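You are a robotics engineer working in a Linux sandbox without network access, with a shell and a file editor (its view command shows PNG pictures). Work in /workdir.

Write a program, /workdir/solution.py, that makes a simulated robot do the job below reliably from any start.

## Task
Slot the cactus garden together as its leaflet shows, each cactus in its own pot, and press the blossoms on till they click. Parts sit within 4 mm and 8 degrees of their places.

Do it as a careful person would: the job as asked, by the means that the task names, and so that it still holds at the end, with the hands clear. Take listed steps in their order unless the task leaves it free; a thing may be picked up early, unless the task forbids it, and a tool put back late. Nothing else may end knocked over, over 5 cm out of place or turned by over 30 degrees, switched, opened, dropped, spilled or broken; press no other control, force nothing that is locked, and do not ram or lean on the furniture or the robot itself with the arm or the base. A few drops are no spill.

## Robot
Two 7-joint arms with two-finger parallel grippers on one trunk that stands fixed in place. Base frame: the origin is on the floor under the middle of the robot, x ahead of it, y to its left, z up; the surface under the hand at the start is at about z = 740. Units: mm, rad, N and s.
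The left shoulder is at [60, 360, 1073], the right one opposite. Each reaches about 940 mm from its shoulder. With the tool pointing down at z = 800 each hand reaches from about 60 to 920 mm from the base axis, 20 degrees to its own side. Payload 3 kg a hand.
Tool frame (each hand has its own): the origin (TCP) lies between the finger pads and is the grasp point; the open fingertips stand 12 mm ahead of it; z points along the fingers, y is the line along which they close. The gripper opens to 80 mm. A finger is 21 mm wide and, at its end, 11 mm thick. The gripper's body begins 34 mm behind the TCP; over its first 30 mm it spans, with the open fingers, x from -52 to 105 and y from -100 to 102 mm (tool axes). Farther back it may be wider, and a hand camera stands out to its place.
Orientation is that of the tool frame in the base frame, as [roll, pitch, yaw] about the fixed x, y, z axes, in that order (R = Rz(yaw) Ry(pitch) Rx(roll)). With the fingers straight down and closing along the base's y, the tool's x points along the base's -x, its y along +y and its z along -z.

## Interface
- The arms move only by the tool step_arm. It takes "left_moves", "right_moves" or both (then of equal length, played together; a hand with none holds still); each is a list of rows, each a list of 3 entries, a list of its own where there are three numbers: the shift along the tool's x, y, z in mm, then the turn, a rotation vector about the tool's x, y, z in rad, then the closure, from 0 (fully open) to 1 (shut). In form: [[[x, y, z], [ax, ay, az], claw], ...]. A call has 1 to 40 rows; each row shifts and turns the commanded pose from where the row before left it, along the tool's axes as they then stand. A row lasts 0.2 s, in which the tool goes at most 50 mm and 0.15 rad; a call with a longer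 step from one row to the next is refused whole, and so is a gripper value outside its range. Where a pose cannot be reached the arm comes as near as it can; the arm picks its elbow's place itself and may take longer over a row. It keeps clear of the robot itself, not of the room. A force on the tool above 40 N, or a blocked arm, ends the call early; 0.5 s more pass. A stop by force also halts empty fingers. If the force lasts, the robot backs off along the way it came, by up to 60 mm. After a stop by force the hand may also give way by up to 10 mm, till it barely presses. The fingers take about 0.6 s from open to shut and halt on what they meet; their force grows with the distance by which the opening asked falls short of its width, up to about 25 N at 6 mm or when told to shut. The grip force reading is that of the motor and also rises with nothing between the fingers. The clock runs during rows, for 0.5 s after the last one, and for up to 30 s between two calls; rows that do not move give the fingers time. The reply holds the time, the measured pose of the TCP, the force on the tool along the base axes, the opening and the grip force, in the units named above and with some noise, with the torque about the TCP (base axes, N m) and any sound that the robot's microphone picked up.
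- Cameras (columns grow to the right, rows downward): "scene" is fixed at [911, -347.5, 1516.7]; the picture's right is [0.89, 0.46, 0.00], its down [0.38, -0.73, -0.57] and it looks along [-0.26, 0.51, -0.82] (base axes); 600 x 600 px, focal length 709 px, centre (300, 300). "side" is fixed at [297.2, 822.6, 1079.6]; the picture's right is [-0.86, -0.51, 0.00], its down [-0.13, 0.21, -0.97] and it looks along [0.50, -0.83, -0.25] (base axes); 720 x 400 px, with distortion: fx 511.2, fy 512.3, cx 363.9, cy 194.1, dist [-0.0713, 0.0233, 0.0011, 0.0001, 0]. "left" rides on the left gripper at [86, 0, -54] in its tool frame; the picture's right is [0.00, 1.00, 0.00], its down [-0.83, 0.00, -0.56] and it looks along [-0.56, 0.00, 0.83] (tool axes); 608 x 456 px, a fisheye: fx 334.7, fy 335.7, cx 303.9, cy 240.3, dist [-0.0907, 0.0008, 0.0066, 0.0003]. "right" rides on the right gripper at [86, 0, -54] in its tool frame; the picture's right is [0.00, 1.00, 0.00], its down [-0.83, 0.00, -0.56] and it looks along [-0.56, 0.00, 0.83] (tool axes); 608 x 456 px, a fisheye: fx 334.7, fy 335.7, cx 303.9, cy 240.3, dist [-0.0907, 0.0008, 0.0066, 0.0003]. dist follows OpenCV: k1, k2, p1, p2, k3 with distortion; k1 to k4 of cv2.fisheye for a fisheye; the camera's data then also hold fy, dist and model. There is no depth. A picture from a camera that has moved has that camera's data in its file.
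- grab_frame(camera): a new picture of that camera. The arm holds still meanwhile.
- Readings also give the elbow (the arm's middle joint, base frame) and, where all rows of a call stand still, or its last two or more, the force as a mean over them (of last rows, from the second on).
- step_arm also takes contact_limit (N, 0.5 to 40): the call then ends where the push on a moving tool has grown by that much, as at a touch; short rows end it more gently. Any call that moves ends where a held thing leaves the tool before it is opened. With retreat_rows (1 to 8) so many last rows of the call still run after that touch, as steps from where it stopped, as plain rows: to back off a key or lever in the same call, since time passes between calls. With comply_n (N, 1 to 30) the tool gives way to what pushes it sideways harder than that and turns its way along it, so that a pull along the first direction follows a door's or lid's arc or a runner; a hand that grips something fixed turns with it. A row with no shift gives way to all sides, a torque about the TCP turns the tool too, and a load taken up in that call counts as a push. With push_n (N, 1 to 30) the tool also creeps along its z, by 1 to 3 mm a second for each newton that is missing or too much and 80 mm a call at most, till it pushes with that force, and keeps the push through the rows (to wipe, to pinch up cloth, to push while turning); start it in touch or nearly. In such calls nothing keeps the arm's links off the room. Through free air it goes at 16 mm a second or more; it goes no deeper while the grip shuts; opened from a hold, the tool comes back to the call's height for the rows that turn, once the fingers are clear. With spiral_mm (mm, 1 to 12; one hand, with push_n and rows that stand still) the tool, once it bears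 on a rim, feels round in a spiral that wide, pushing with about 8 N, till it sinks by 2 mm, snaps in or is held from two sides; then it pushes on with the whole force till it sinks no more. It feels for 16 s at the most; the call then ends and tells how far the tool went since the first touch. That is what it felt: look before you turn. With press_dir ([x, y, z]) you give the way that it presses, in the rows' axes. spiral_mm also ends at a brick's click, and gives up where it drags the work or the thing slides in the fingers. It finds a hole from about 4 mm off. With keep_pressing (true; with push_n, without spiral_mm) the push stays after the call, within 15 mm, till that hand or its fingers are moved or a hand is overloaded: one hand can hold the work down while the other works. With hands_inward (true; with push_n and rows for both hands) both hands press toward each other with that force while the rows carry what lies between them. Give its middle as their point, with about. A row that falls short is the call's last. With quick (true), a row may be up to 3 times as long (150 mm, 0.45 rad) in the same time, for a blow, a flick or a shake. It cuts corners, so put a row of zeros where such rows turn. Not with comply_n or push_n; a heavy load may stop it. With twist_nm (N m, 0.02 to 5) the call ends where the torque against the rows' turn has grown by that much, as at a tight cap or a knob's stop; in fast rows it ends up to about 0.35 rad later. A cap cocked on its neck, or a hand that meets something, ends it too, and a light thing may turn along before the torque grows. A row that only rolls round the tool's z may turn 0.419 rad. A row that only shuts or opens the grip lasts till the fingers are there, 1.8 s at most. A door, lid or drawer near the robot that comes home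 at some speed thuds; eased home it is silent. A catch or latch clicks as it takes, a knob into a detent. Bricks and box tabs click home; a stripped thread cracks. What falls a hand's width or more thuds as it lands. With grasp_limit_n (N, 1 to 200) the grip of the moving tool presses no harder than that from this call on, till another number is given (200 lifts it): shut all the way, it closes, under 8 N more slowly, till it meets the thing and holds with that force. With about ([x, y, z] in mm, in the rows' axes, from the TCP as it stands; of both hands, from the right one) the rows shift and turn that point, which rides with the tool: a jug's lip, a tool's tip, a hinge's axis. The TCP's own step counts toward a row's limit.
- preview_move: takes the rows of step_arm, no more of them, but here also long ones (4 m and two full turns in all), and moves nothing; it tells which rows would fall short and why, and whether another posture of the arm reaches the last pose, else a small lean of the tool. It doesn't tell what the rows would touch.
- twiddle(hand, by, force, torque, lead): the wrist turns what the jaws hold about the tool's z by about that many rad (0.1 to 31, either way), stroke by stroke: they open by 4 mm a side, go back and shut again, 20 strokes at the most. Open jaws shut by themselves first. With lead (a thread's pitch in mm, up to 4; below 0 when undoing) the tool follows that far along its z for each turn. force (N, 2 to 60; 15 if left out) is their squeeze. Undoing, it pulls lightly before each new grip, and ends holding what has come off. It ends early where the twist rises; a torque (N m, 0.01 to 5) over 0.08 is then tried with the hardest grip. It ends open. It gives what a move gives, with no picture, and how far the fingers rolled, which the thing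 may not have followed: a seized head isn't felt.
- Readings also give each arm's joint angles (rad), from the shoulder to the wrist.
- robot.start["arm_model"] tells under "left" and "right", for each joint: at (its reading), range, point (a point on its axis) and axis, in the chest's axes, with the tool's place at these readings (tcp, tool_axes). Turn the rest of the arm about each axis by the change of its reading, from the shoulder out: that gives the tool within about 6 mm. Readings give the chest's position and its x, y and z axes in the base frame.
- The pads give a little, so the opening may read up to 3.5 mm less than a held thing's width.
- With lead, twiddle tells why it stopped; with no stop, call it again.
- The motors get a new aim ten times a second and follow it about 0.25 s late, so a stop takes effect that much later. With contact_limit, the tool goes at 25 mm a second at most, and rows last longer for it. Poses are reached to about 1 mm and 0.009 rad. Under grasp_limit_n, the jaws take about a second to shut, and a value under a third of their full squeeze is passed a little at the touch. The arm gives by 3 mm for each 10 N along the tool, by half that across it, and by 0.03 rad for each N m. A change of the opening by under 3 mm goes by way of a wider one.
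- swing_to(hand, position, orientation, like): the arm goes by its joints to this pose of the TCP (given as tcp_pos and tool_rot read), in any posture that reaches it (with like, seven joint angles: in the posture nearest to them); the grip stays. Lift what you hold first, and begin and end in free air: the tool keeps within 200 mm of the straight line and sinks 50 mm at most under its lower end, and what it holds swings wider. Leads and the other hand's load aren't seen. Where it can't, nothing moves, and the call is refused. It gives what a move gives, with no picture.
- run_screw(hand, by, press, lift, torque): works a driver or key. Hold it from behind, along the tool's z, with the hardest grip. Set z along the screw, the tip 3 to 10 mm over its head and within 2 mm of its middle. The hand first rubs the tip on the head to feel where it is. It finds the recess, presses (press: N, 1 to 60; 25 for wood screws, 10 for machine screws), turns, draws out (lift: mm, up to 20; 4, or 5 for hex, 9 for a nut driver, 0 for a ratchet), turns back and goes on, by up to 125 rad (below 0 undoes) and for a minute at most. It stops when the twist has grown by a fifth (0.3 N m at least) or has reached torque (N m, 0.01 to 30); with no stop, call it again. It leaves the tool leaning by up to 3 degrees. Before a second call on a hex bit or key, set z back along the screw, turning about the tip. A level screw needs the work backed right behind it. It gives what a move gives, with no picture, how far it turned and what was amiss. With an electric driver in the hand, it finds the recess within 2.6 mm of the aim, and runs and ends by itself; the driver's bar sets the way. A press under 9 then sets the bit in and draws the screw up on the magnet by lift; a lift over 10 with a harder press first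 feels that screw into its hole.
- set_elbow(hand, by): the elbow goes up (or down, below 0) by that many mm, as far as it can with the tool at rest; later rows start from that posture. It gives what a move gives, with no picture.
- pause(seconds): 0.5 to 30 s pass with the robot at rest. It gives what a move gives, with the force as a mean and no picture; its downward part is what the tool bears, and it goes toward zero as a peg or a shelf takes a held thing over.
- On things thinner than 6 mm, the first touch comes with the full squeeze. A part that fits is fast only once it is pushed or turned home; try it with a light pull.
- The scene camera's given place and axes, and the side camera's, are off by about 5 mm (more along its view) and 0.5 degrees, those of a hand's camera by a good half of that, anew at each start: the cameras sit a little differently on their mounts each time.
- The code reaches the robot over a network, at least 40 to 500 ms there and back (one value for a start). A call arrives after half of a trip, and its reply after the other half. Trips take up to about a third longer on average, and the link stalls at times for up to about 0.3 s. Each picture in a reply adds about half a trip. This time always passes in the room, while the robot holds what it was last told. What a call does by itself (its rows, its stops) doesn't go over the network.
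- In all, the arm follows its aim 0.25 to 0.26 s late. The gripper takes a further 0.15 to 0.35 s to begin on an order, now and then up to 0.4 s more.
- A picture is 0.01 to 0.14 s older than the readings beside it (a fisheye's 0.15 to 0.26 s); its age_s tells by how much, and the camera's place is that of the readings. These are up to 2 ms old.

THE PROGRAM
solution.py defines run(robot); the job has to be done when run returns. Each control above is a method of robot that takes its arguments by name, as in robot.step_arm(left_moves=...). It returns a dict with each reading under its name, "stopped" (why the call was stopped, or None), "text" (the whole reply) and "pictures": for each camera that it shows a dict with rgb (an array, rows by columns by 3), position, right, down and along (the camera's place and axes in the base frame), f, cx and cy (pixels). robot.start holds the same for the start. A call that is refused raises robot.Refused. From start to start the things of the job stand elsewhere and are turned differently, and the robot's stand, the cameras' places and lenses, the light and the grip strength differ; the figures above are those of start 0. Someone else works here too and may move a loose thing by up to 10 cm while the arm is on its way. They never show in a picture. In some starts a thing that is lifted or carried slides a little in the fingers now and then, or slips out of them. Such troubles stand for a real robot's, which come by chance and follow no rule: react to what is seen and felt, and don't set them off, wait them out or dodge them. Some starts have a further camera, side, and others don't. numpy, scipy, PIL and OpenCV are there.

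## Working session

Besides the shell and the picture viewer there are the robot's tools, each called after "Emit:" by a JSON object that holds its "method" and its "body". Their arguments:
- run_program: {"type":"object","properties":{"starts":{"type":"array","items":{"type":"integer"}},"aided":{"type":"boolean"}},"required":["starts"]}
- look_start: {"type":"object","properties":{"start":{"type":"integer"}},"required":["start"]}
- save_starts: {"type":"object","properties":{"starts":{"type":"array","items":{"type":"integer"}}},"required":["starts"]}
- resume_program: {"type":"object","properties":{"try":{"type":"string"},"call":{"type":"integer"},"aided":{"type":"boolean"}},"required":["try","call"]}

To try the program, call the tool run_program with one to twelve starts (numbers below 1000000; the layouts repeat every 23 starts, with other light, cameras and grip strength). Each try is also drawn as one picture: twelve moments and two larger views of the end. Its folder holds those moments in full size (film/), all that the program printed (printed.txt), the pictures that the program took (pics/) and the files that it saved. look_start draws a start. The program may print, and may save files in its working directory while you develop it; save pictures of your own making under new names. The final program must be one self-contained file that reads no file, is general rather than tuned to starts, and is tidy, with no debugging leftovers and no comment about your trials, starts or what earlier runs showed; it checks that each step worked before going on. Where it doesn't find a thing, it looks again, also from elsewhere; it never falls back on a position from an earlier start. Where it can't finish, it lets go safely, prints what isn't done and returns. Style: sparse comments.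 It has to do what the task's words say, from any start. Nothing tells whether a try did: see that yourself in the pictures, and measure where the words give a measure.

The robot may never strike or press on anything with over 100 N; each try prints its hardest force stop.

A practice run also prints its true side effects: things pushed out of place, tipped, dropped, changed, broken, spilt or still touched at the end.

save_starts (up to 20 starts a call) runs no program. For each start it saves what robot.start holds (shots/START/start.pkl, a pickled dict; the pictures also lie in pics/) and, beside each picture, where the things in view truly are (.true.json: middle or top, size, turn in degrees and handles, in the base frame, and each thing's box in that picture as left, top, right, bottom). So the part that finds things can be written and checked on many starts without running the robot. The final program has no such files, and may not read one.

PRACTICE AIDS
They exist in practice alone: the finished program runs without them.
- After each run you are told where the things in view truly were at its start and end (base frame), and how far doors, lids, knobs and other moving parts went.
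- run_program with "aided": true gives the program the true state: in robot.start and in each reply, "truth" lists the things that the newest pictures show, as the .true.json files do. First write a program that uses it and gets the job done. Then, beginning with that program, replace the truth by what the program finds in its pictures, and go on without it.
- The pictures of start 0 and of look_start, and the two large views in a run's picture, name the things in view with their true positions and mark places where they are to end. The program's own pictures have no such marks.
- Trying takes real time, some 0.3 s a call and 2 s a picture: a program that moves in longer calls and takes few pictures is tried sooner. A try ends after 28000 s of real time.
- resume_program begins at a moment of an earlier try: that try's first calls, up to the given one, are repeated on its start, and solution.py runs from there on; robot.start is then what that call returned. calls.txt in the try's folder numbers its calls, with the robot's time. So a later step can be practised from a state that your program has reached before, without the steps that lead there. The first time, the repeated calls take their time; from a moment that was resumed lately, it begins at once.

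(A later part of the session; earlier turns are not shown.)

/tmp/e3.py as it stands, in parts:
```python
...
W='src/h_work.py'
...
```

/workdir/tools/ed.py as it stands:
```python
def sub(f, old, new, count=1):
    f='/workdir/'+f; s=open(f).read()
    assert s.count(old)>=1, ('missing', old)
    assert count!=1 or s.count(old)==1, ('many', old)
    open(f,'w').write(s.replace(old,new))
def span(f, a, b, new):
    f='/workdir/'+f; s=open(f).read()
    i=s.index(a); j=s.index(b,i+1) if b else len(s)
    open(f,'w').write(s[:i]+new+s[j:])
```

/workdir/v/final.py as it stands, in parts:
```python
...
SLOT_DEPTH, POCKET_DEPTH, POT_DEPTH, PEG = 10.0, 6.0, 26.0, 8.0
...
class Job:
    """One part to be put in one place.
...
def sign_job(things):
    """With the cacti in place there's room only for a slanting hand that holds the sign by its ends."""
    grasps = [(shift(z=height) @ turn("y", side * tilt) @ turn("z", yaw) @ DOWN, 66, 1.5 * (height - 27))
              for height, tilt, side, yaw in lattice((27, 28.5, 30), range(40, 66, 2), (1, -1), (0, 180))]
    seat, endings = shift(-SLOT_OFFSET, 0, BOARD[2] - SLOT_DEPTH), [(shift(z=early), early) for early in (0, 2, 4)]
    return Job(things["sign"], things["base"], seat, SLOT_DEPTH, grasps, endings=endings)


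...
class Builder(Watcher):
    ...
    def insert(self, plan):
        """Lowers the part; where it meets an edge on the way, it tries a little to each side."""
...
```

```bash
cd /workdir; for r in 58 56 61; do echo == $r; grep -B5 -A8 -E "TROUBLE" runs/039_start$r/log.txt | grep -v "^  agree" | cut -c1-170; done; grep -h INJECT runs/039*/log.txt
```

```text
== 58
 pick [ 0.34 -0.04 -0.59 -0.08  0.1  -0.03] [0.67, 0.64]
 width 4.2 5.0 [0.2, 0.6, 0.0]
INJECT base belief -88
fence l w5 t0 y-88 e0/0 r30,20 s65,5 c8 HELD
  wide base [1.   0.8  0.57 0.56 0.56 0.64 0.69 0.65 0.7  1.04] [ 9.03 87.48 -0.02 -0.03 -0.18 -1.34]
TROUBLE the base has been moved
#62 trouble t=194 cpu=170
fence l w5 t0 y-89 e0/0 r30,9 s8,29 c0 HELD
 slip [ 0.8   0.18 -0.23  0.08  0.27  0.07] off [-0.32  1.26 35.04  0.18 -0.11 -0.05] True
 slip [ 0.83  0.13 -0.51  0.11  0.19  0.1 ] off [ 0.56 -0.33 18.72  1.74 -0.03 -0.03] True
#76 hover fence t=224 cpu=181
 insert [0. 0.] 0.86 True 
--
 pick [-0.94  1.19 -0.22  0.07  0.16  0.  ] [0.59, 0.69]
 width 51.6 53.0 [-0.1, -0.1, 0.0]
  TRUE SLIDE 129 cream pot [-16.3   19.07  52.01] 0.0
TROUBLE the cream pot has slipped out of the hand
#129 trouble t=377 cpu=268
  look for cream pot None [0.65 0.65 0.65 0.49 0.47 0.46] [821.76  69.12 739.65] 1
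  closer 0.77 [821.44  68.94 739.88] 0
cream pot [-0.5 -0.1 -0.1] -0.0
cream pot NONE 
base [-0.3 -1.2  0.3] 0.1; cream pot [-0.5 -0.1 -0.1] -0.0
#148 cream pot done t=418 cpu=395
orange pot l w0 t15 y-5 e0/0 r11,11 s21,19 c12 SLIDE [14 53] 
--
sign l w66 t61 y-179 e0/4 r2,0 s43,33 c208 
  wide sign [1.   1.06] [-2.97 -0.6  -0.04 -0.37  1.85  4.14]
  wide base [1.   1.08] [-10.36  -3.95   0.08   0.05   0.22  -5.21]
TROUBLE the base seems to have been moved
#617 trouble t=1651 cpu=839
  wide base [1.   1.35 0.19 0.2  0.31 0.53 1.35 0.2  0.16 0.09] [10.32  4.83 -0.87 -0.2   0.15  5.2 ]
  look for base None [0.42 0.33 0.33 0.26 0.2 ] [703.47  35.15 739.63] 1
base [-0.5  0.2 -0.4] 0.1
 examined sign 2 [ 0.43  0.72  0.3  -0.22 -1.06 -0.56]
base [-0.9 -0.   0.1] -0.2; sign [-1.5 -0.6 -0.2] -0.5
#634 sign done t=1704 cpu=862
== 56
INJECT base belief -88
fence r w5 t0 y-43 e0/0 r30,21 s23,62 c0 HELD
  TRUE SLIDE 46 fence [-5.67 -1.39 -2.73] 4.8
SWING [-0.04 -0.01  0.03 -0.01 -0.02  0.01  0.02] [12.55  1.31]
  wide base [1.   0.89 0.74 0.71 0.66 0.65 0.77 0.84 0.85 1.32] [ 8.65 87.4  -0.37 -0.19 -0.13 -1.68]
TROUBLE the base has been moved
#49 trouble t=156 cpu=100
fence r w5 t0 y134 e0/0 r30,19 s61,53 c0 HELD
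refused Refused: it found no way there; nothing moved right [ 610.52 -189.02  860.  ] [ 668.75 -251.8   831.85] [55. 49. 40. 31. 22. 14.] [-16.  23.  -1. 122.   1.  35. 1
refused Refused: it found no way there; nothing moved right [ 610.52 -189.02  824.74] [ 534.37 -212.75 1100.24] [86. 75. 60. 39. 21.  4.] [-16.  27.  -1. 122.   1.  31. 1
refused Refused: it found no way there; nothing moved right [ 610.52 -189.02  824.74] [ 610.69 -189.07  884.67] [24. 20. 15. 11.  7.  4.] [-16.  27.  -1. 122.   1.  31. 1
refused Refused: it found no way there; nothing moved right [ 610.52 -189.02  824.74] [ 455.   -428.52 1222.59] [205. 161. 125.  75.  57.   4.] [-16.  27.  -1. 122.   1. 
refused Refused: it found no way there; nothing moved right [ 610.52 -189.02  824.74] [ 455.   -428.52 1222.59] [205. 161. 125.  75.  57.   4.] [-16.  27.  -1. 122.   1. 
glide 24 [ 610.52 -189.02  824.74] [ 455.   -428.52 1222.59]
--
 pick [ 0.57  0.4   0.03 -0.33 -0.13 -0.21] [0.64, 0.58]
 width 52.1 53.0 [0.4, 0.0, -0.1]
 in hand 52.1 [ 0.23 -0.32  0.55 -0.46 -0.89  0.67] [0.49 0.49 0.46 0.41 0.37]
orange pot r w53 t15 y44 e0/0 r9,5 s28,34 c2 HELD
TROUBLE no way to the place of the orange pot
#185 trouble t=510 cpu=249
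orange pot r w53 t15 y44 e0/0 r27,5 s26,34 c10 HELD
 slip [-0.27 -0.    0.37 -0.11  0.75 -0.06] off [ 0.49 -0.56 30.45  0.05 -0.64  0.19] True
 slip [-0.33 -0.01  0.36 -0.09  0.78  0.08] off [-0.17  0.11 10.06 -0.15  0.15 -0.44] True
#201 hover orange pot t=589 cpu=275
 insert [0. 0.] -0.69 True 
--
sign r w65 t52 y-135 e0/0 r22,4 s49,32 c3 HELD
 slip [ 0.63 -0.04  0.87 -0.01  0.3   0.26] off [-1.54 -0.36 34.54 -0.23  0.38 -0.09] True
 slip [ 4.47 -0.04 -1.55  0.09 -0.95  0.4 ] off [ 0.12 -0.1  19.4  -0.12 -1.06 -0.08] True
TROUBLE the right hand can't line up the sign
#519 trouble t=1428 cpu=518
sign r w65 t53 y-134 e0/4 r26,4 s31,31 c16 HELD
 slip [ 0.67 -0.09  0.86  0.01  0.56  0.23] off [ 1.04 -0.9  30.13  0.42  3.27 -0.75] True
 slip [ 1.37 -0.04  0.4   0.06 -0.02  0.33] off [-0.48 -0.05 16.03 -0.26 -0.44  1.01] True
#533 hover sign t=1464 cpu=534
 insert [0. 0.] 3.49 True 
== 61
 pick [ 0.69  0.15  0.17  0.06 -0.37 -0.13] [0.46, 0.59]
 width 66.2 67.1 [-0.1, 1.1, 0.7]
  TRUE SLIDE 43 blue pot [16.39  6.28 50.14] 0.1
TROUBLE the blue pot has slipped out of the hand
#43 trouble t=106 cpu=89
  look for blue pot None [0.63 0.63 0.63 0.41 0.41 0.39] [798.8  -99.82 741.08] 1
  closer 0.74 [799.35 -99.55 741.13] 0
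blue pot [-0.6  0.5  1.1] 0.2
blue pot r w60 t0 y-146 e0/0 r5,8 s14,31 c24 @[-36  96]/15 
 pick [ 0.38 -0.29 -0.38  0.16 -0.05 -0.18] [0.41, 0.64]
--
 pick [ 0.1   0.11 -0.62  0.19 -0.23  0.07] [0.62, 0.66]
 width 4.4 5.0 [0.9, -0.1, 0.2]
INJECT base belief -40
fence r w5 t7 y94 e0/0 r30,19 s62,33 c0 HELD
  wide base [1.   1.23 0.55 0.65 1.02 1.19 3.06 5.64 1.84 0.48] [ 8.06 40.35  0.41  0.16 -0.1  -1.42]
TROUBLE the base has been moved
#168 trouble t=504 cpu=322
fence r w5 t8 y92 e0/0 r30,19 s35,24 c0 HELD
 slip [ 0.69  0.21 -0.2  -0.03  0.41  0.01] off [-0.32 -1.03 36.08 -0.26  0.01 -0.13] True
 slip [ 0.61  0.25 -0.58  0.02  0.25 -0.04] off [ 0.19 -0.08 18.23  2.22 -0.22 -0.13] True
#182 hover fence t=540 cpu=336
 insert [0. 0.] 11.9 True 
INJECT base belief 61
INJECT base belief -88
INJECT base belief -88
INJECT base belief -40
```

```bash
cd /workdir && awk '/^sign .* w6/{p=1} p' runs/039_start58/log.txt | cut -c1-170 | head -60; grep -A30 "#148 cream" runs/039_start58/log.txt | grep -v agree | cut -c1-150; grep -A1 -E "^51[6-9] " runs/039_start56/replies.txt | cut -c1-100,400-1100
```

```text
sign l w66 t52 y179 e0/0 r5,4 s44,40 c10 
  agree [0.43]
  agree [0.56]
 pick [ 0.35 -0.2   0.15  0.16  1.03  0.33] [0.42, 0.53]
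 width 65.0 66 [-0.5, 0.2, 0.5]
sign l w66 t52 y179 e0/0 r30,4 s44,40 c3 HELD
  agree [0.41 0.29]
 slip [-0.45 -0.02 -0.44  0.01 -0.31  0.12] off [ 0.44  0.07 34.14 -0.15 -0.2  -0.41] True
  agree [0.38 0.31]
 slip [-0.03  0.02 -0.67 -0.05  0.26  0.14] off [-0.25 -0.06 15.44 -0.06  0.6   0.05] True
#593 hover sign t=1589 cpu=824
 insert [0. 0.] 9.88 True 
 insert [0.6 0. ] 9.79 True 
 insert [-0.6 -0. ] 0.08 True 
  wide sign [1.   1.21] [ 4.96  0.82  6.48  1.41 -0.93 -0.03]
  agree [0.32]
 placed [ 4.61  0.82  6.45  1.4   0.14 -0.06]
  wide sign [1.   1.04] [ 1.93  0.04 -0.36  0.14 -5.85 -0.87]
  agree [0.71]
 examined sign 2 [  3.7    0.9   -0.12  -0.   -11.12   0.4 ]
sign l w66 t61 y-179 e0/4 r2,0 s43,33 c208 
  wide sign [1.   1.06] [-2.97 -0.6  -0.04 -0.37  1.85  4.14]
  agree [0.75]
  wide base [1.   1.08] [-10.36  -3.95   0.08   0.05   0.22  -5.21]
  agree [0.57]
TROUBLE the base seems to have been moved
#617 trouble t=1651 cpu=839
  wide base [1.   1.35 0.19 0.2  0.31 0.53 1.35 0.2  0.16 0.09] [10.32  4.83 -0.87 -0.2   0.15  5.2 ]
  look for base None [0.42 0.33 0.33 0.26 0.2 ] [703.47  35.15 739.63] 1
base [-0.5  0.2 -0.4] 0.1
  agree [0.44]
 examined sign 2 [ 0.43  0.72  0.3  -0.22 -1.06 -0.56]
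base [-0.9 -0.   0.1] -0.2; sign [-1.5 -0.6 -0.2] -0.5
#634 sign done t=1704 cpu=862
 inspect fence 0.5 [0.87 0.44 0.15 0.18 0.29 0.17]
 inspect blue pot 0.46 [0.96 0.66 0.45 0.07 0.19 0.6 ]
 inspect cream pot 0.68 [ 0.06 -0.7   0.42  0.38  0.53  0.5 ]
 inspect orange pot 0.62 [ 0.21  0.47  0.73  0.05 -0.11  0.54]
 inspect broad round 0.58 [ -0.04   0.31  -0.54   0.19  -0.2  179.65]
 inspect broad tall 0.52 [ 0.6   0.42 -0.41  0.08 -0.14 -0.53]
 inspect broad paddle 0.48 [  0.62   0.08  -1.57  -0.27   0.59 179.25]
 inspect pegged round 0.4 [-0.4  -0.03 -0.03 -0.15  0.41 -0.18]
 inspect pegged tall 0.46 [   0.52   -0.31    0.12    0.59   -0.18 -179.87]
 inspect pegged paddle 0.43 [   0.26    0.12    1.15   -0.38    0.51 -179.64]
 inspect blossom 0 0.47 [  -0.75    0.26   -0.03   -0.49   -0.52 -119.8 ]
 inspect blossom 1 0.39 [  0.58  -0.    -0.46  -0.49   0.38 119.53]
 inspect blossom 2 0.35 [ 0.32 -0.09 -0.12 -0.56  1.04 60.03]
 inspect sign 0.54 [  0.3   -0.57  -0.26   1.87   0.01 179.92]
#148 cream pot done t=418 cpu=395
orange pot l w0 t15 y-5 e0/0 r11,11 s21,19 c12 SLIDE [14 53] 
 pick [-0.19  0.08 -0.07  0.32  0.2   0.43] [0.57, 0.71]
 touch [-0.14  0.95 -2.82] False
 slid [-0.91  1.98  0.47 -0.06  0.02 -0.38] 
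orange pot l w53 t0 y-179 e0/0 r9,5 s15,43 c5 
 pick [ 0.3  -0.74 -0.15 -0.03  0.02 -0.04] [0.57, 0.68]
 width 51.4 53.0 [-0.1, 0.0, 0.8]
 in hand 51.4 [ 0.09 -0.68 -0.92 -0.74 -1.27  0.04] [0.64 0.59 0.58 0.42 0.39]
orange pot l w52 t1 y-179 e0/0 r30,6 s19,42 c2 HELD
refused Refused: it found no way there; nothing moved right [592.9  -62.01 865.54] [ 424.68 -424.61 1014.79] [348. 287. 212. 138.  73.  31.] [-11.  28
 slip [ 0.23  0.09 -0.41 -0.32 -0.06 -0.58] off [ 0.76 -1.12 31.39 -0.36  0.19  0.78] True
 slip [ 0.62  0.04 -0.61 -0.34  0.   -0.78] off [ 0.14 -0.1  10.06 -0.1  -0.08  0.17] True
#187 hover orange pot t=546 cpu=459
 insert [0. 0.] 0.09 True 
 placed [ 0.35  0.41  0.34 -0.21 -0.09 -0.1 ]
base [-0.2 -1.   0.9] -0.2; orange pot [ 0.1 -0.6  1.2] -0.2
#193 orange pot done t=554 cpu=461
cream pot l w56 t22 y157 e0/0 r0,17 s25,48 c223 @[-36 -96]/-15 
 pick [ 0.28  0.49  0.38  0.27 -0.09 -0.13] [0.57, 0.68]
 width 51.6 56.02 [-0.2, 0.1, -0.2]
516 step_arm R n=2 {}
   t: 1421.8 | left_tcp_pos: [568.3, -153.7, 1008.1] | left_tool_rot: [3.141, -0.038, 1.399] | left_ right_force: [-0.8, 0.1, 0.1] | right_torque: [0.0, -0.01, 0.02] | right_gripper_width: 64.7 | right_finger_force: 28.9 | right_joint angles: [0.126, 0.415, 0.0, 2.428, 2.281, 0.686, 0.281] | right_elbow: [260.6, -333.3, 1332.6] | right joints allow a turn about the tool's z of: [2.967, -3.84] | chest position: [1.2, 0.8, 1072.5] | chest axes: [[1.0, 0.0, 0.0], [0.0, 1.0, 0.0], [0.0, 0.0, 1.0]]
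517 grab_frame  n=0 {'camera': 'right'}
   taken
518 grab_frame  n=0 {'camera': 'left'}
   taken
519 step_arm R n=1 {'contact_limit': 8}
   t: 1427.6 | left_tcp_pos: [568.2, -153.8, 1008.2] | left_tool_rot: [3.141, -0.038, 1.399] | left_] | right_force: [-0.3, 0.8, 0.3] | right_torque: [0.04, 0.02, 0.0] | right_gripper_width: 64.7 | right_finger_force: 28.6 | right_joint angles: [0.117, 0.433, -0.003, 2.429, 2.292, 0.721, 0.26] | right_elbow: [265.7, -334.6, 1325.7] | right joints allow a turn about the tool's z of: [1.92, -4.014] | chest position: [1.2, 0.8, 1072.5] | chest axes: [[1.0, 0.0, 0.0], [0.0, 1.0, 0.0], [0.0, 0.0, 1.0]] | stopped in row 1 (right hand): the force on the tool changed by as much as was asked; the commanded pose now lies on the row's line, as far along as the tool got
```

```bash
cd /workdir && grep sign runs/039_start58/moves.txt | tail -5; ls runs/039_start58/fit_06* runs/039_start58/fit_059*; cat tools/show.py; grep -h -E "examined|inspect sign" runs/03[5-9]*/log.txt | grep sign
```

```text
583 yellow sign [589.0, 73.0, 866.0] yaw 90.0 tilt 0
584 yellow sign [659.0, 35.0, 796.0] yaw 89.0 tilt 0
588 yellow sign [660.0, 35.0, 777.0] yaw 90.0 tilt 0
595 yellow sign [660.0, 36.0, 772.0] yaw 90.0 tilt 1
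597 yellow sign [661.0, 35.0, 762.0] yaw 90.0 tilt 1
runs/039_start58/fit_0591.pkl
runs/039_start58/fit_0601.pkl
runs/039_start58/fit_0608.pkl
runs/039_start58/fit_0612.pkl
runs/039_start58/fit_0617.pkl
runs/039_start58/fit_0629.pkl
runs/039_start58/fit_0634.pkl
runs/039_start58/fit_0641.pkl
exec(open('/workdir/tools/dev.py').read())
# show.py folder call names(comma) scale [crop radius]
c,pics=load_fit(sys.argv[1],int(sys.argv[2]))
things=[c.things[n] for n in sys.argv[3].split(',')]
sc=float(sys.argv[4]) if len(sys.argv)>4 else 1.5
ims=[]
for p in pics:
    crop=None
    if len(sys.argv)>5:
        r=int(sys.argv[5]); z=float(sys.argv[6]) if len(sys.argv)>6 else 10
        uv=p.project(act(inv(p.pose)@things[0].pose,np.array([[0,0,z]])))[0][0]
        crop=(max(0,uv[0]-r),max(0,uv[1]-r),max(0,uv[0]-r)+2*r,max(0,uv[1]-r)+2*r)
    ims.append(overlay(p,things,c.scene,sc,crop,gain=1.3))
mont(ims,2,1,'/workdir/v/a.png')
 inspect sign 0.66 [  -0.23   -0.82   -0.2    -3.38    0.15 -179.76]
 inspect sign 0.46 [ 0.44 -1.45  1.11  0.08  4.03  0.64]
 inspect sign 0.4 [   2.56   -1.09    0.05   -1.09    0.11 -179.11]
 inspect sign 0.65 [   0.03    0.17   -0.11   -2.7    -0.01 -179.62]
 inspect sign 0.45 [   2.3    -0.42   -0.     -2.37   -0.07 -179.75]
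 inspect sign 0.6 [ 0.95 -0.36 -0.16  0.04  2.12  0.25]
 examined sign 2 [-2.85  0.34  0.39  0.19  2.05 -0.16]
 inspect sign 0.56 [-0.28 -0.43  7.46  0.19  2.64  0.44]
 examined sign 2 [ 1.5  -0.02  0.22  0.06  1.88  0.13]
 inspect sign 0.63 [-6.39 -1.57 -1.83 -1.81  3.89 -0.32]
 examined sign 2 [ 0.06  0.01  0.14  0.15  1.35 -0.5 ]
 examined sign 2 [ 4.1  -1.41 -0.01 -0.3  -5.62  0.48]
 inspect sign 0.64 [ -0.39   0.11  -0.31   3.39  -0.27 179.61]
 inspect sign 0.6 [ -0.07  -0.04  -0.14   1.    -0.03 179.99]
 inspect sign 0.53 [   0.45   -0.13   -0.19    0.73   -0.05 -179.89]
 examined sign 2 [  3.7    0.9   -0.12  -0.   -11.12   0.4 ]
 examined sign 2 [ 0.43  0.72  0.3  -0.22 -1.06 -0.56]
 inspect sign 0.54 [  0.3   -0.57  -0.26   1.87   0.01 179.92]
 inspect sign 0.57 [  -0.58    0.14   -0.05   -2.29    0.01 -179.94]
```

```bash
cd /workdir && export OMP_NUM_THREADS=1; python3 tools/show.py 039_start58 608 sign 5 70 18 && cp v/a.png v/b.png && python3 tools/show.py 039_start58 601 sign 5 70 18 && python3 -c "
from PIL import Image
a,b=Image.open('v/b.png'),Image.open('v/a.png'); W=Image.new('RGB',(max(a.width,b.width),a.height+b.height)); W.paste(a,(0,0)); W.paste(b,(0,a.height)); W.save('v/a.png')"
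```

```text
(no output)
```

View /workdir/v/a.png

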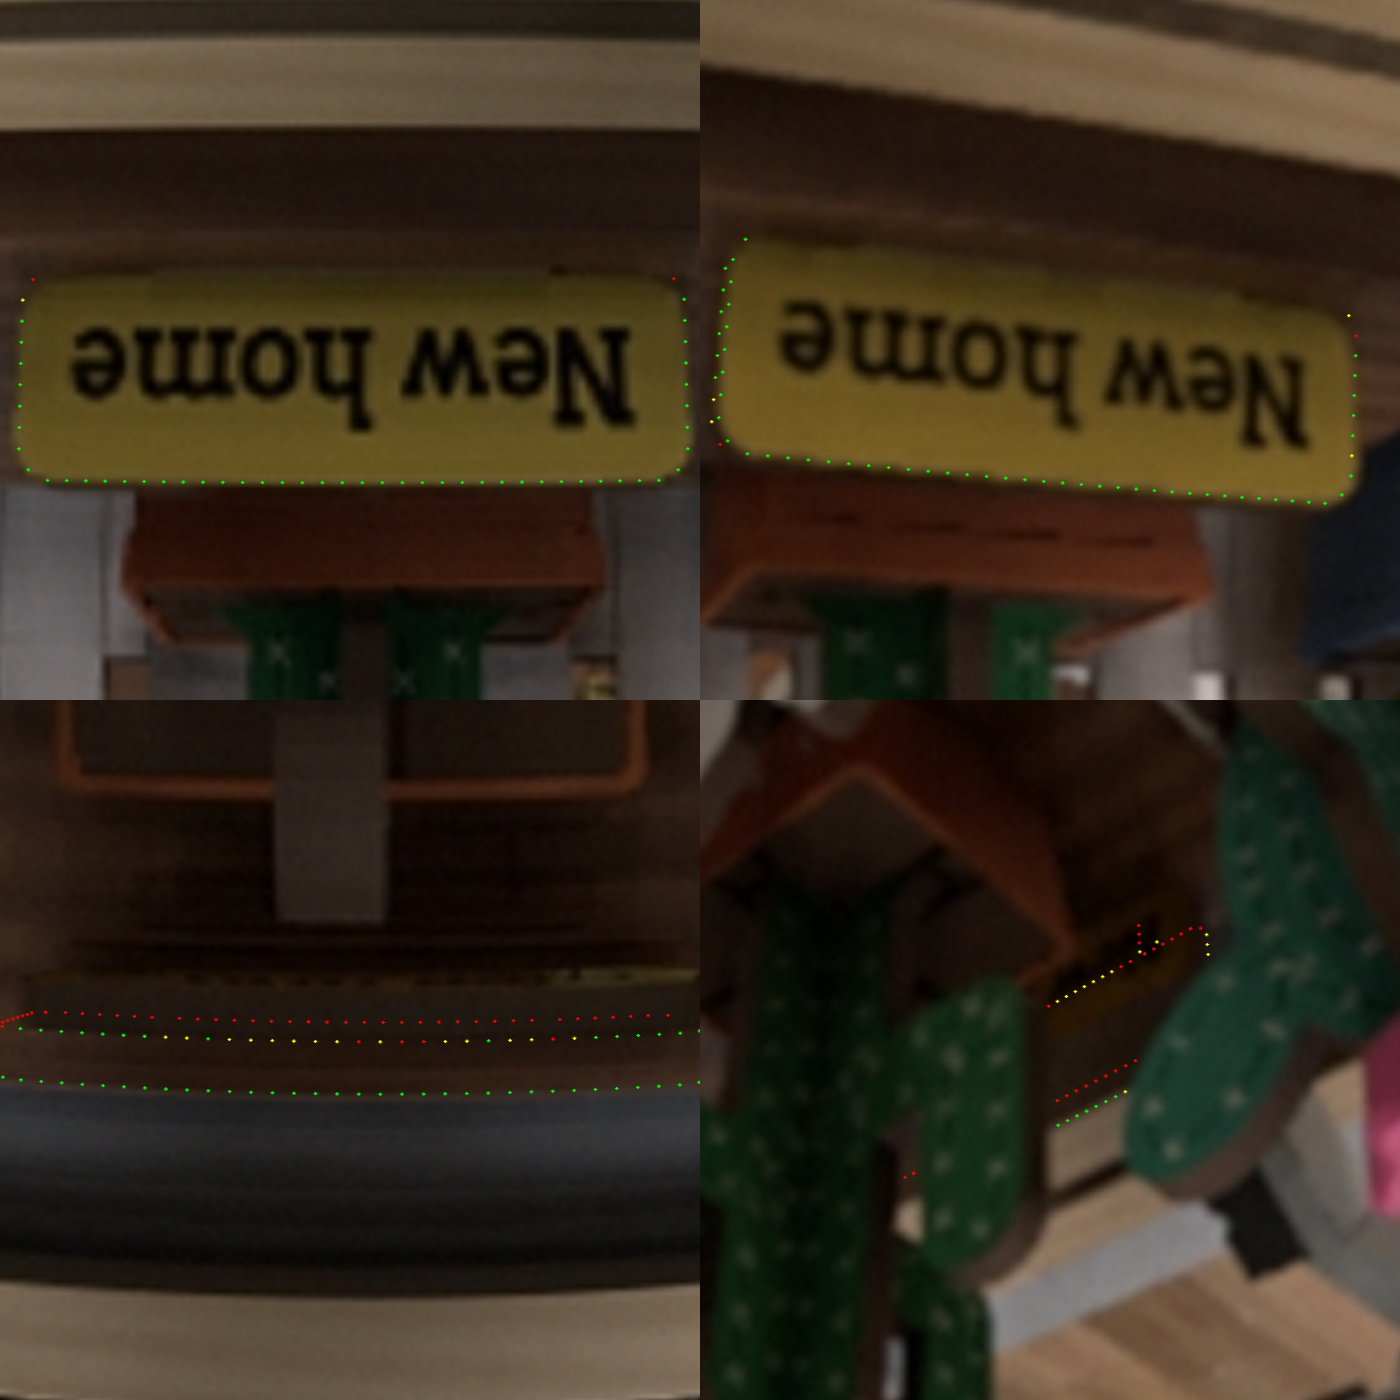

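```bash
cd /workdir && python3 - <<'E'
import sys; sys.path.insert(0,'/workdir/tools')
from ed import *
sub('src/g_jobs.py','''    return Job(things["sign"], things["base"], seat, SLOT_DEPTH, grasps, endings=endings)
''','''    job = Job(things["sign"], things["base"], seat, SLOT_DEPTH, grasps, endings=endings)
    job.tolerance = (3.5, 15)  # its lean is hard to see, but at the right height the slot holds it upright
    return job
''')
E
python3 tools/final.py && cp solution.py bak/final_b.py && cp -r src bak/src_040
```

```text
2360 lines; longest 126
unused globals set()
unused attrs set()
```

Emit:
{"method": "run_program", "body": {"starts": [106,107,108,109,110,111,112,113,114,115,116,117], "aided": false}}

```text
start 106: the simulator could not run this start; take another

start 107: the program ran to its end; ended at 2025 s after 618 calls; force stops 0; side effects: none; picture: runs/040_start107/film.png
truly, at the start (base frame, mm): garden base middle [712.0, -9.0, 748.0], turned -87.0 degrees; picket fence middle [605.0, 24.0, 780.0], turned -93.0 degrees; yellow sign middle [633.0, 225.0, 768.0], turned -91.0 degrees; blue pot middle [812.0, -103.0, 756.0], turned -90.0 degrees; broad round cactus half middle [683.0, 224.0, 789.0], turned -91.0 degrees; pegged round cactus half middle [770.0, -194.0, 793.0], turned 6.0 degrees; orange pot middle [812.0, 73.0, 756.0], turned -90.0 degrees; broad tall cactus half middle [813.0, 222.0, 801.0], turned -91.0 degrees; pegged tall cactus half middle [779.0, -275.0, 806.0], turned 6.0 degrees; cream pot middle [812.0, -15.0, 756.0], turned -90.0 degrees; broad paddle cactus half middle [748.0, 223.0, 793.0], turned -91.0 degrees; pegged paddle cactus half middle [775.0, -236.0, 796.0], turned 6.0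 degrees; pink blossom middle [696.0, -204.0, 769.0], turned 6.0 degrees; pink blossom middle [704.0, -283.0, 769.0], turned 6.0 degrees; pink blossom middle [663.0, -248.0, 769.0], turned 6.0 degrees; black roller middle [665.0, -394.0, 761.0], turned -90.0 degrees
truly, at the end (base frame, mm): garden base middle [712.0, -9.0, 748.0], turned -87.0 degrees; picket fence middle [757.0, -7.0, 780.0], turned -87.0 degrees; yellow sign middle [669.0, -12.0, 762.0], turned -87.0 degrees; blue pot middle [708.0, 79.0, 766.0], turned 93.0 degrees; broad round cactus half middle [708.0, 79.0, 801.0], turned -87.0 degrees; pegged round cactus half middle [707.0, 78.0, 805.0], turned -177.0 degrees; orange pot middle [712.0, -10.0, 766.0], turned -87.0 degrees; broad tall cactus half middle [711.0, -10.0, 813.0], turned -87.0 degrees; pegged tall cactus half middle [711.0, -10.0, 818.0], turned 3.0 degrees; cream pot middle [717.0, -98.0, 766.0], turned 93.0 degrees; broad paddle cactus half middle [717.0, -97.0, 805.0], turned -87.0 degrees; pegged paddle cactus half middle [716.0, -98.0, 808.0], turned -177.0 degrees; pink blossom middle [707.0, 78.0, 853.0], turned 65.0 degrees; pink blossom middle [716.0, -98.0, 859.0], turned 116.0 degrees; pink blossom middle [711.0, -10.0, 879.0], turned -119.0 degrees; steel roller middle [655.0, -460.0, 761.0], turned -90.0 degrees
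Trying again: the sign has slipped out of the hand
The cactus garden is complete.

start 108: the simulator could not run this start; take another

start 109: the simulator could not run this start; take another

start 110: the simulator could not run this start; take another

start 111: the simulator could not run this start; take another

start 112: the simulator could not run this start; take another

start 113: the simulator could not run this start; take another

start 114: the simulator could not run this start; take another

start 115: the program ran to its end; ended at 2085 s after 591 calls; force stops 0; side effects: none; picture: runs/040_start115/film.png
truly, at the start (base frame, mm): garden base middle [705.0, 135.0, 748.0], turned -90.0 degrees; picket fence middle [616.0, 134.0, 780.0], turned -90.0 degrees; yellow sign middle [590.0, 358.0, 768.0], turned -80.0 degrees; blue pot middle [807.0, 73.0, 756.0], turned -85.0 degrees; broad round cactus half middle [638.0, 367.0, 789.0], turned -80.0 degrees; pegged round cactus half middle [730.0, -37.0, 793.0], turned 2.0 degrees; orange pot middle [804.0, 232.0, 756.0], turned -100.0 degrees; broad tall cactus half middle [766.0, 389.0, 801.0], turned -80.0 degrees; pegged tall cactus half middle [733.0, -118.0, 806.0], turned 2.0 degrees; cream pot middle [843.0, -128.0, 756.0], turned 11.0 degrees; broad paddle cactus half middle [702.0, 378.0, 793.0], turned -80.0 degrees; pegged paddle cactus half middle [732.0, -79.0, 796.0], turned 2.0 degrees; pink blossom middle [655.0, -41.0, 769.0], turned 2.0 degrees; pink blossom middle [658.0, -121.0, 769.0], turned 2.0 degrees; pink blossom middle [620.0, -83.0, 769.0], turned 2.0 degrees; black roller middle [665.0, -244.0, 761.0], turned -90.0 degrees
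truly, at the end (base frame, mm): garden base middle [704.0, 135.0, 748.0], turned -90.0 degrees; picket fence middle [748.0, 135.0, 780.0], turned -90.0 degrees; yellow sign middle [660.0, 134.0, 762.0], turned 91.0 degrees; blue pot middle [703.0, 223.0, 766.0], turned -90.0 degrees; broad round cactus half middle [703.0, 222.0, 801.0], turned -90.0 degrees; pegged round cactus half middle [703.0, 223.0, 805.0], turned 0.0 degrees; orange pot middle [704.0, 135.0, 766.0], turned 90.0 degrees; broad tall cactus half middle [703.0, 134.0, 813.0], turned 90.0 degrees; pegged tall cactus half middle [703.0, 134.0, 818.0], turned 0.0 degrees; cream pot middle [704.0, 48.0, 766.0], turned -90.0 degrees; broad paddle cactus half middle [704.0, 48.0, 805.0], turned -89.0 degrees; pegged paddle cactus half middle [703.0, 48.0, 808.0], turned 0.0 degrees; pink blossom middle [703.0, 134.0, 879.0], turned -50.0 degrees; pink blossom middle [703.0, 223.0, 853.0], turned 1.0 degrees; pink blossom middle [703.0, 48.0, 859.0], turned 1.0 degrees; steel roller middle [655.0, -310.0, 761.0], turned -90.0 degrees
Trying again: the sign is not to be seen in its place
The cactus garden is complete.

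start 116: the simulator could not run this start; take another

start 117: the simulator could not run this start; take another
```

```bash
cd /workdir; ls -d runs/040*; for d in runs/040*; do echo $d $(ls $d | tr '\n' ' ') $(wc -l < $d/calls.txt 2>/dev/null); done; free -m; nproc; uptime; ps aux --sort=-rss | head -8 | cut -c1-160
```

```text
runs/040_start106
runs/040_start107
runs/040_start108
runs/040_start109
runs/040_start110
runs/040_start111
runs/040_start112
runs/040_start113
runs/040_start114
runs/040_start115
runs/040_start116
runs/040_start117
runs/040_start106 pics printed.txt solution.py
runs/040_start107 calls.txt film film.png pics printed.txt solution.py 617
runs/040_start108 pics printed.txt solution.py
runs/040_start109 pics printed.txt solution.py
runs/040_start110 pics printed.txt solution.py
runs/040_start111 pics printed.txt solution.py
runs/040_start112 pics printed.txt solution.py
runs/040_start113 pics printed.txt solution.py
runs/040_start114 pics printed.txt solution.py
runs/040_start115 calls.txt film film.png pics printed.txt solution.py 585
runs/040_start116 pics printed.txt solution.py
runs/040_start117 pics printed.txt solution.py
               total        used        free      shared  buff/cache   available
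Mem:            3987         394        3549          13         294        3592
Swap:              0           0           0
2
 20:21:33 up  4:04,  0 users,  load average: 0.32, 0.75, 2.49
USER       PID %CPU %MEM    VSZ   RSS TTY      STAT START   TIME COMMAND
root         1  0.9  0.3  67656 13264 ?        S<Ll 16:17   2:16 /process_api --firecracker-init --addr 0.0.0.0:2024 --max-ws-buffer-size 32768 --block-local-co
agent     5242  0.0  0.1   7112  4232 ?        R    20:21   0:00 ps aux --sort=-rss
agent     5244  0.0  0.0   7696  3272 ?        S    20:21   0:00 cut -c1-160
agent     5243  0.0  0.0   7696  3200 ?        S    20:21   0:00 head -8
agent     5174  0.0  0.0   5768  3024 ?        S    20:21   0:00 bash /dev/fd/3
agent     1993  0.0  0.0   5768  2968 ?        Ss   16:29   0:00 bash /dev/fd/3bash: runs/040_start106/calls.txt: No such file or directory
bash: runs/040_start108/calls.txt: No such file or directory
bash: runs/040_start109/calls.txt: No such file or directory
bash: runs/040_start110/calls.txt: No such file or directory
bash: runs/040_start111/calls.txt: No such file or directory
bash: runs/040_start112/calls.txt: No such file or directory
bash: runs/040_start113/calls.txt: No such file or directory
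bash: runs/040_start114/calls.txt: No such file or directory
bash: runs/040_start116/calls.txt: No such file or directory
bash: runs/040_start117/calls.txt: No such file or directory
```

```bash
cd /workdir && for d in runs/040*; do echo $d $(ls $d/pics | wc -l) $(ls $d/pics | tail -1) $(stat -c %y $d/pics | cut -c12-19) "$(cat $d/printed.txt | head -5)"; done
```

```text
runs/040_start106 40 044_right.png 19:31:10 
runs/040_start107 344 677_right.png 20:19:37 Trying again: the sign has slipped out of the hand
The cactus garden is complete.
runs/040_start108 36 038_right.png 19:31:48 
runs/040_start109 36 038_right.png 19:31:27 
runs/040_start110 36 038_right.png 19:31:27 
runs/040_start111 36 038_right.png 19:31:03 
runs/040_start112 36 038_right.png 19:31:23 
runs/040_start113 36 038_right.png 19:32:03 
runs/040_start114 36 038_right.png 19:31:00 
runs/040_start115 326 648_left.png 20:19:26 Trying again: the sign is not to be seen in its place
The cactus garden is complete.
runs/040_start116 36 038_right.png 19:31:45 
runs/040_start117 42 046_right.png 19:36:09 
```

```bash
cd /workdir && for s in 107 115 117 106; do echo $s: $(for f in $(ls runs/040_start$s/pics/*.png | sed -n '16,26p'); do echo $(basename $f | cut -c1-3)@$(stat -c %y $f | cut -c12-19); done); done; for s in 100 101 102 103 104 105; do echo $s: $(for f in $(ls runs/037_start$s/pics/*.png | sed -n '16,22p'); do echo $(basename $f | cut -c1-3)@$(stat -c %y $f | cut -c12-19); done); done; stat -c '%n %y' runs/040*/printed.txt | cut -c1-55
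```

```text
107: 033@00:00:00 035@00:00:00 038@00:00:00 041@00:00:00 047@00:00:00 057@00:00:00 064@00:00:00 065@00:00:00 069@00:00:00 070@00:00:00 079@00:00:00
115: 033@00:00:00 035@00:00:00 038@00:00:00 045@00:00:00 049@00:00:00 058@00:00:00 066@00:00:00 067@00:00:00 071@00:00:00 072@00:00:00 081@00:00:00
117: 033@00:00:00 035@00:00:00 038@00:00:00 041@00:00:00 043@00:00:00 046@00:00:00
106: 034@00:00:00 036@00:00:00 039@00:00:00 041@00:00:00 044@00:00:00
100: 033@00:00:00 035@00:00:00 038@00:00:00 041@00:00:00 043@00:00:00 046@00:00:00 050@00:00:00
101: 033@00:00:00 035@00:00:00 038@00:00:00 043@00:00:00 046@00:00:00 054@00:00:00 056@00:00:00
102: 039@00:00:00 041@00:00:00 044@00:00:00 046@00:00:00 049@00:00:00 054@00:00:00 057@00:00:00
103: 033@00:00:00 035@00:00:00 038@00:00:00 042@00:00:00 049@00:00:00 058@00:00:00 065@00:00:00
104: 033@00:00:00 035@00:00:00 038@00:00:00 044@00:00:00 047@00:00:00 054@00:00:00 060@00:00:00
105: 033@00:00:00 035@00:00:00 038@00:00:00 042@00:00:00 047@00:00:00 055@00:00:00 059@00:00:00
runs/040_start106/printed.txt 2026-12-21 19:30:07.99985
runs/040_start107/printed.txt 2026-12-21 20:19:52.27275
runs/040_start108/printed.txt 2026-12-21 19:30:53.53114
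runs/040_start109/printed.txt 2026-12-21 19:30:25.37212
runs/040_start110/printed.txt 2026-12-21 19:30:35.46136
runs/040_start111/printed.txt 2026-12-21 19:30:05.76189
runs/040_start112/printed.txt 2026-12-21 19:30:23.54923
runs/040_start113/printed.txt 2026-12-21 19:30:59.50973
runs/040_start114/printed.txt 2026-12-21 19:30:07.69071
runs/040_start115/printed.txt 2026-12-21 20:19:43.58875
runs/040_start116/printed.txt 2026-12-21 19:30:46.61771
runs/040_start117/printed.txt 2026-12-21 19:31:00.22065
```

```bash
cd /workdir && ls && ls bak | tail -8 && wc -l solution.py && cmp solution.py bak/final_b.py && echo same && free -m && ls runs 2>/dev/null | tail -5
```

```text
bak
exp
pics
runs
shots
solution.py
src
start0
tools
v
final_a.py
final_b.py
src_032
src_034
src_036
src_040
2358 solution.py
same
               total        used        free      shared  buff/cache   available
Mem:            3987         219        3863          13          56        3767
Swap:              0           0           0
040_start113
040_start114
040_start115
040_start116
040_start117
```

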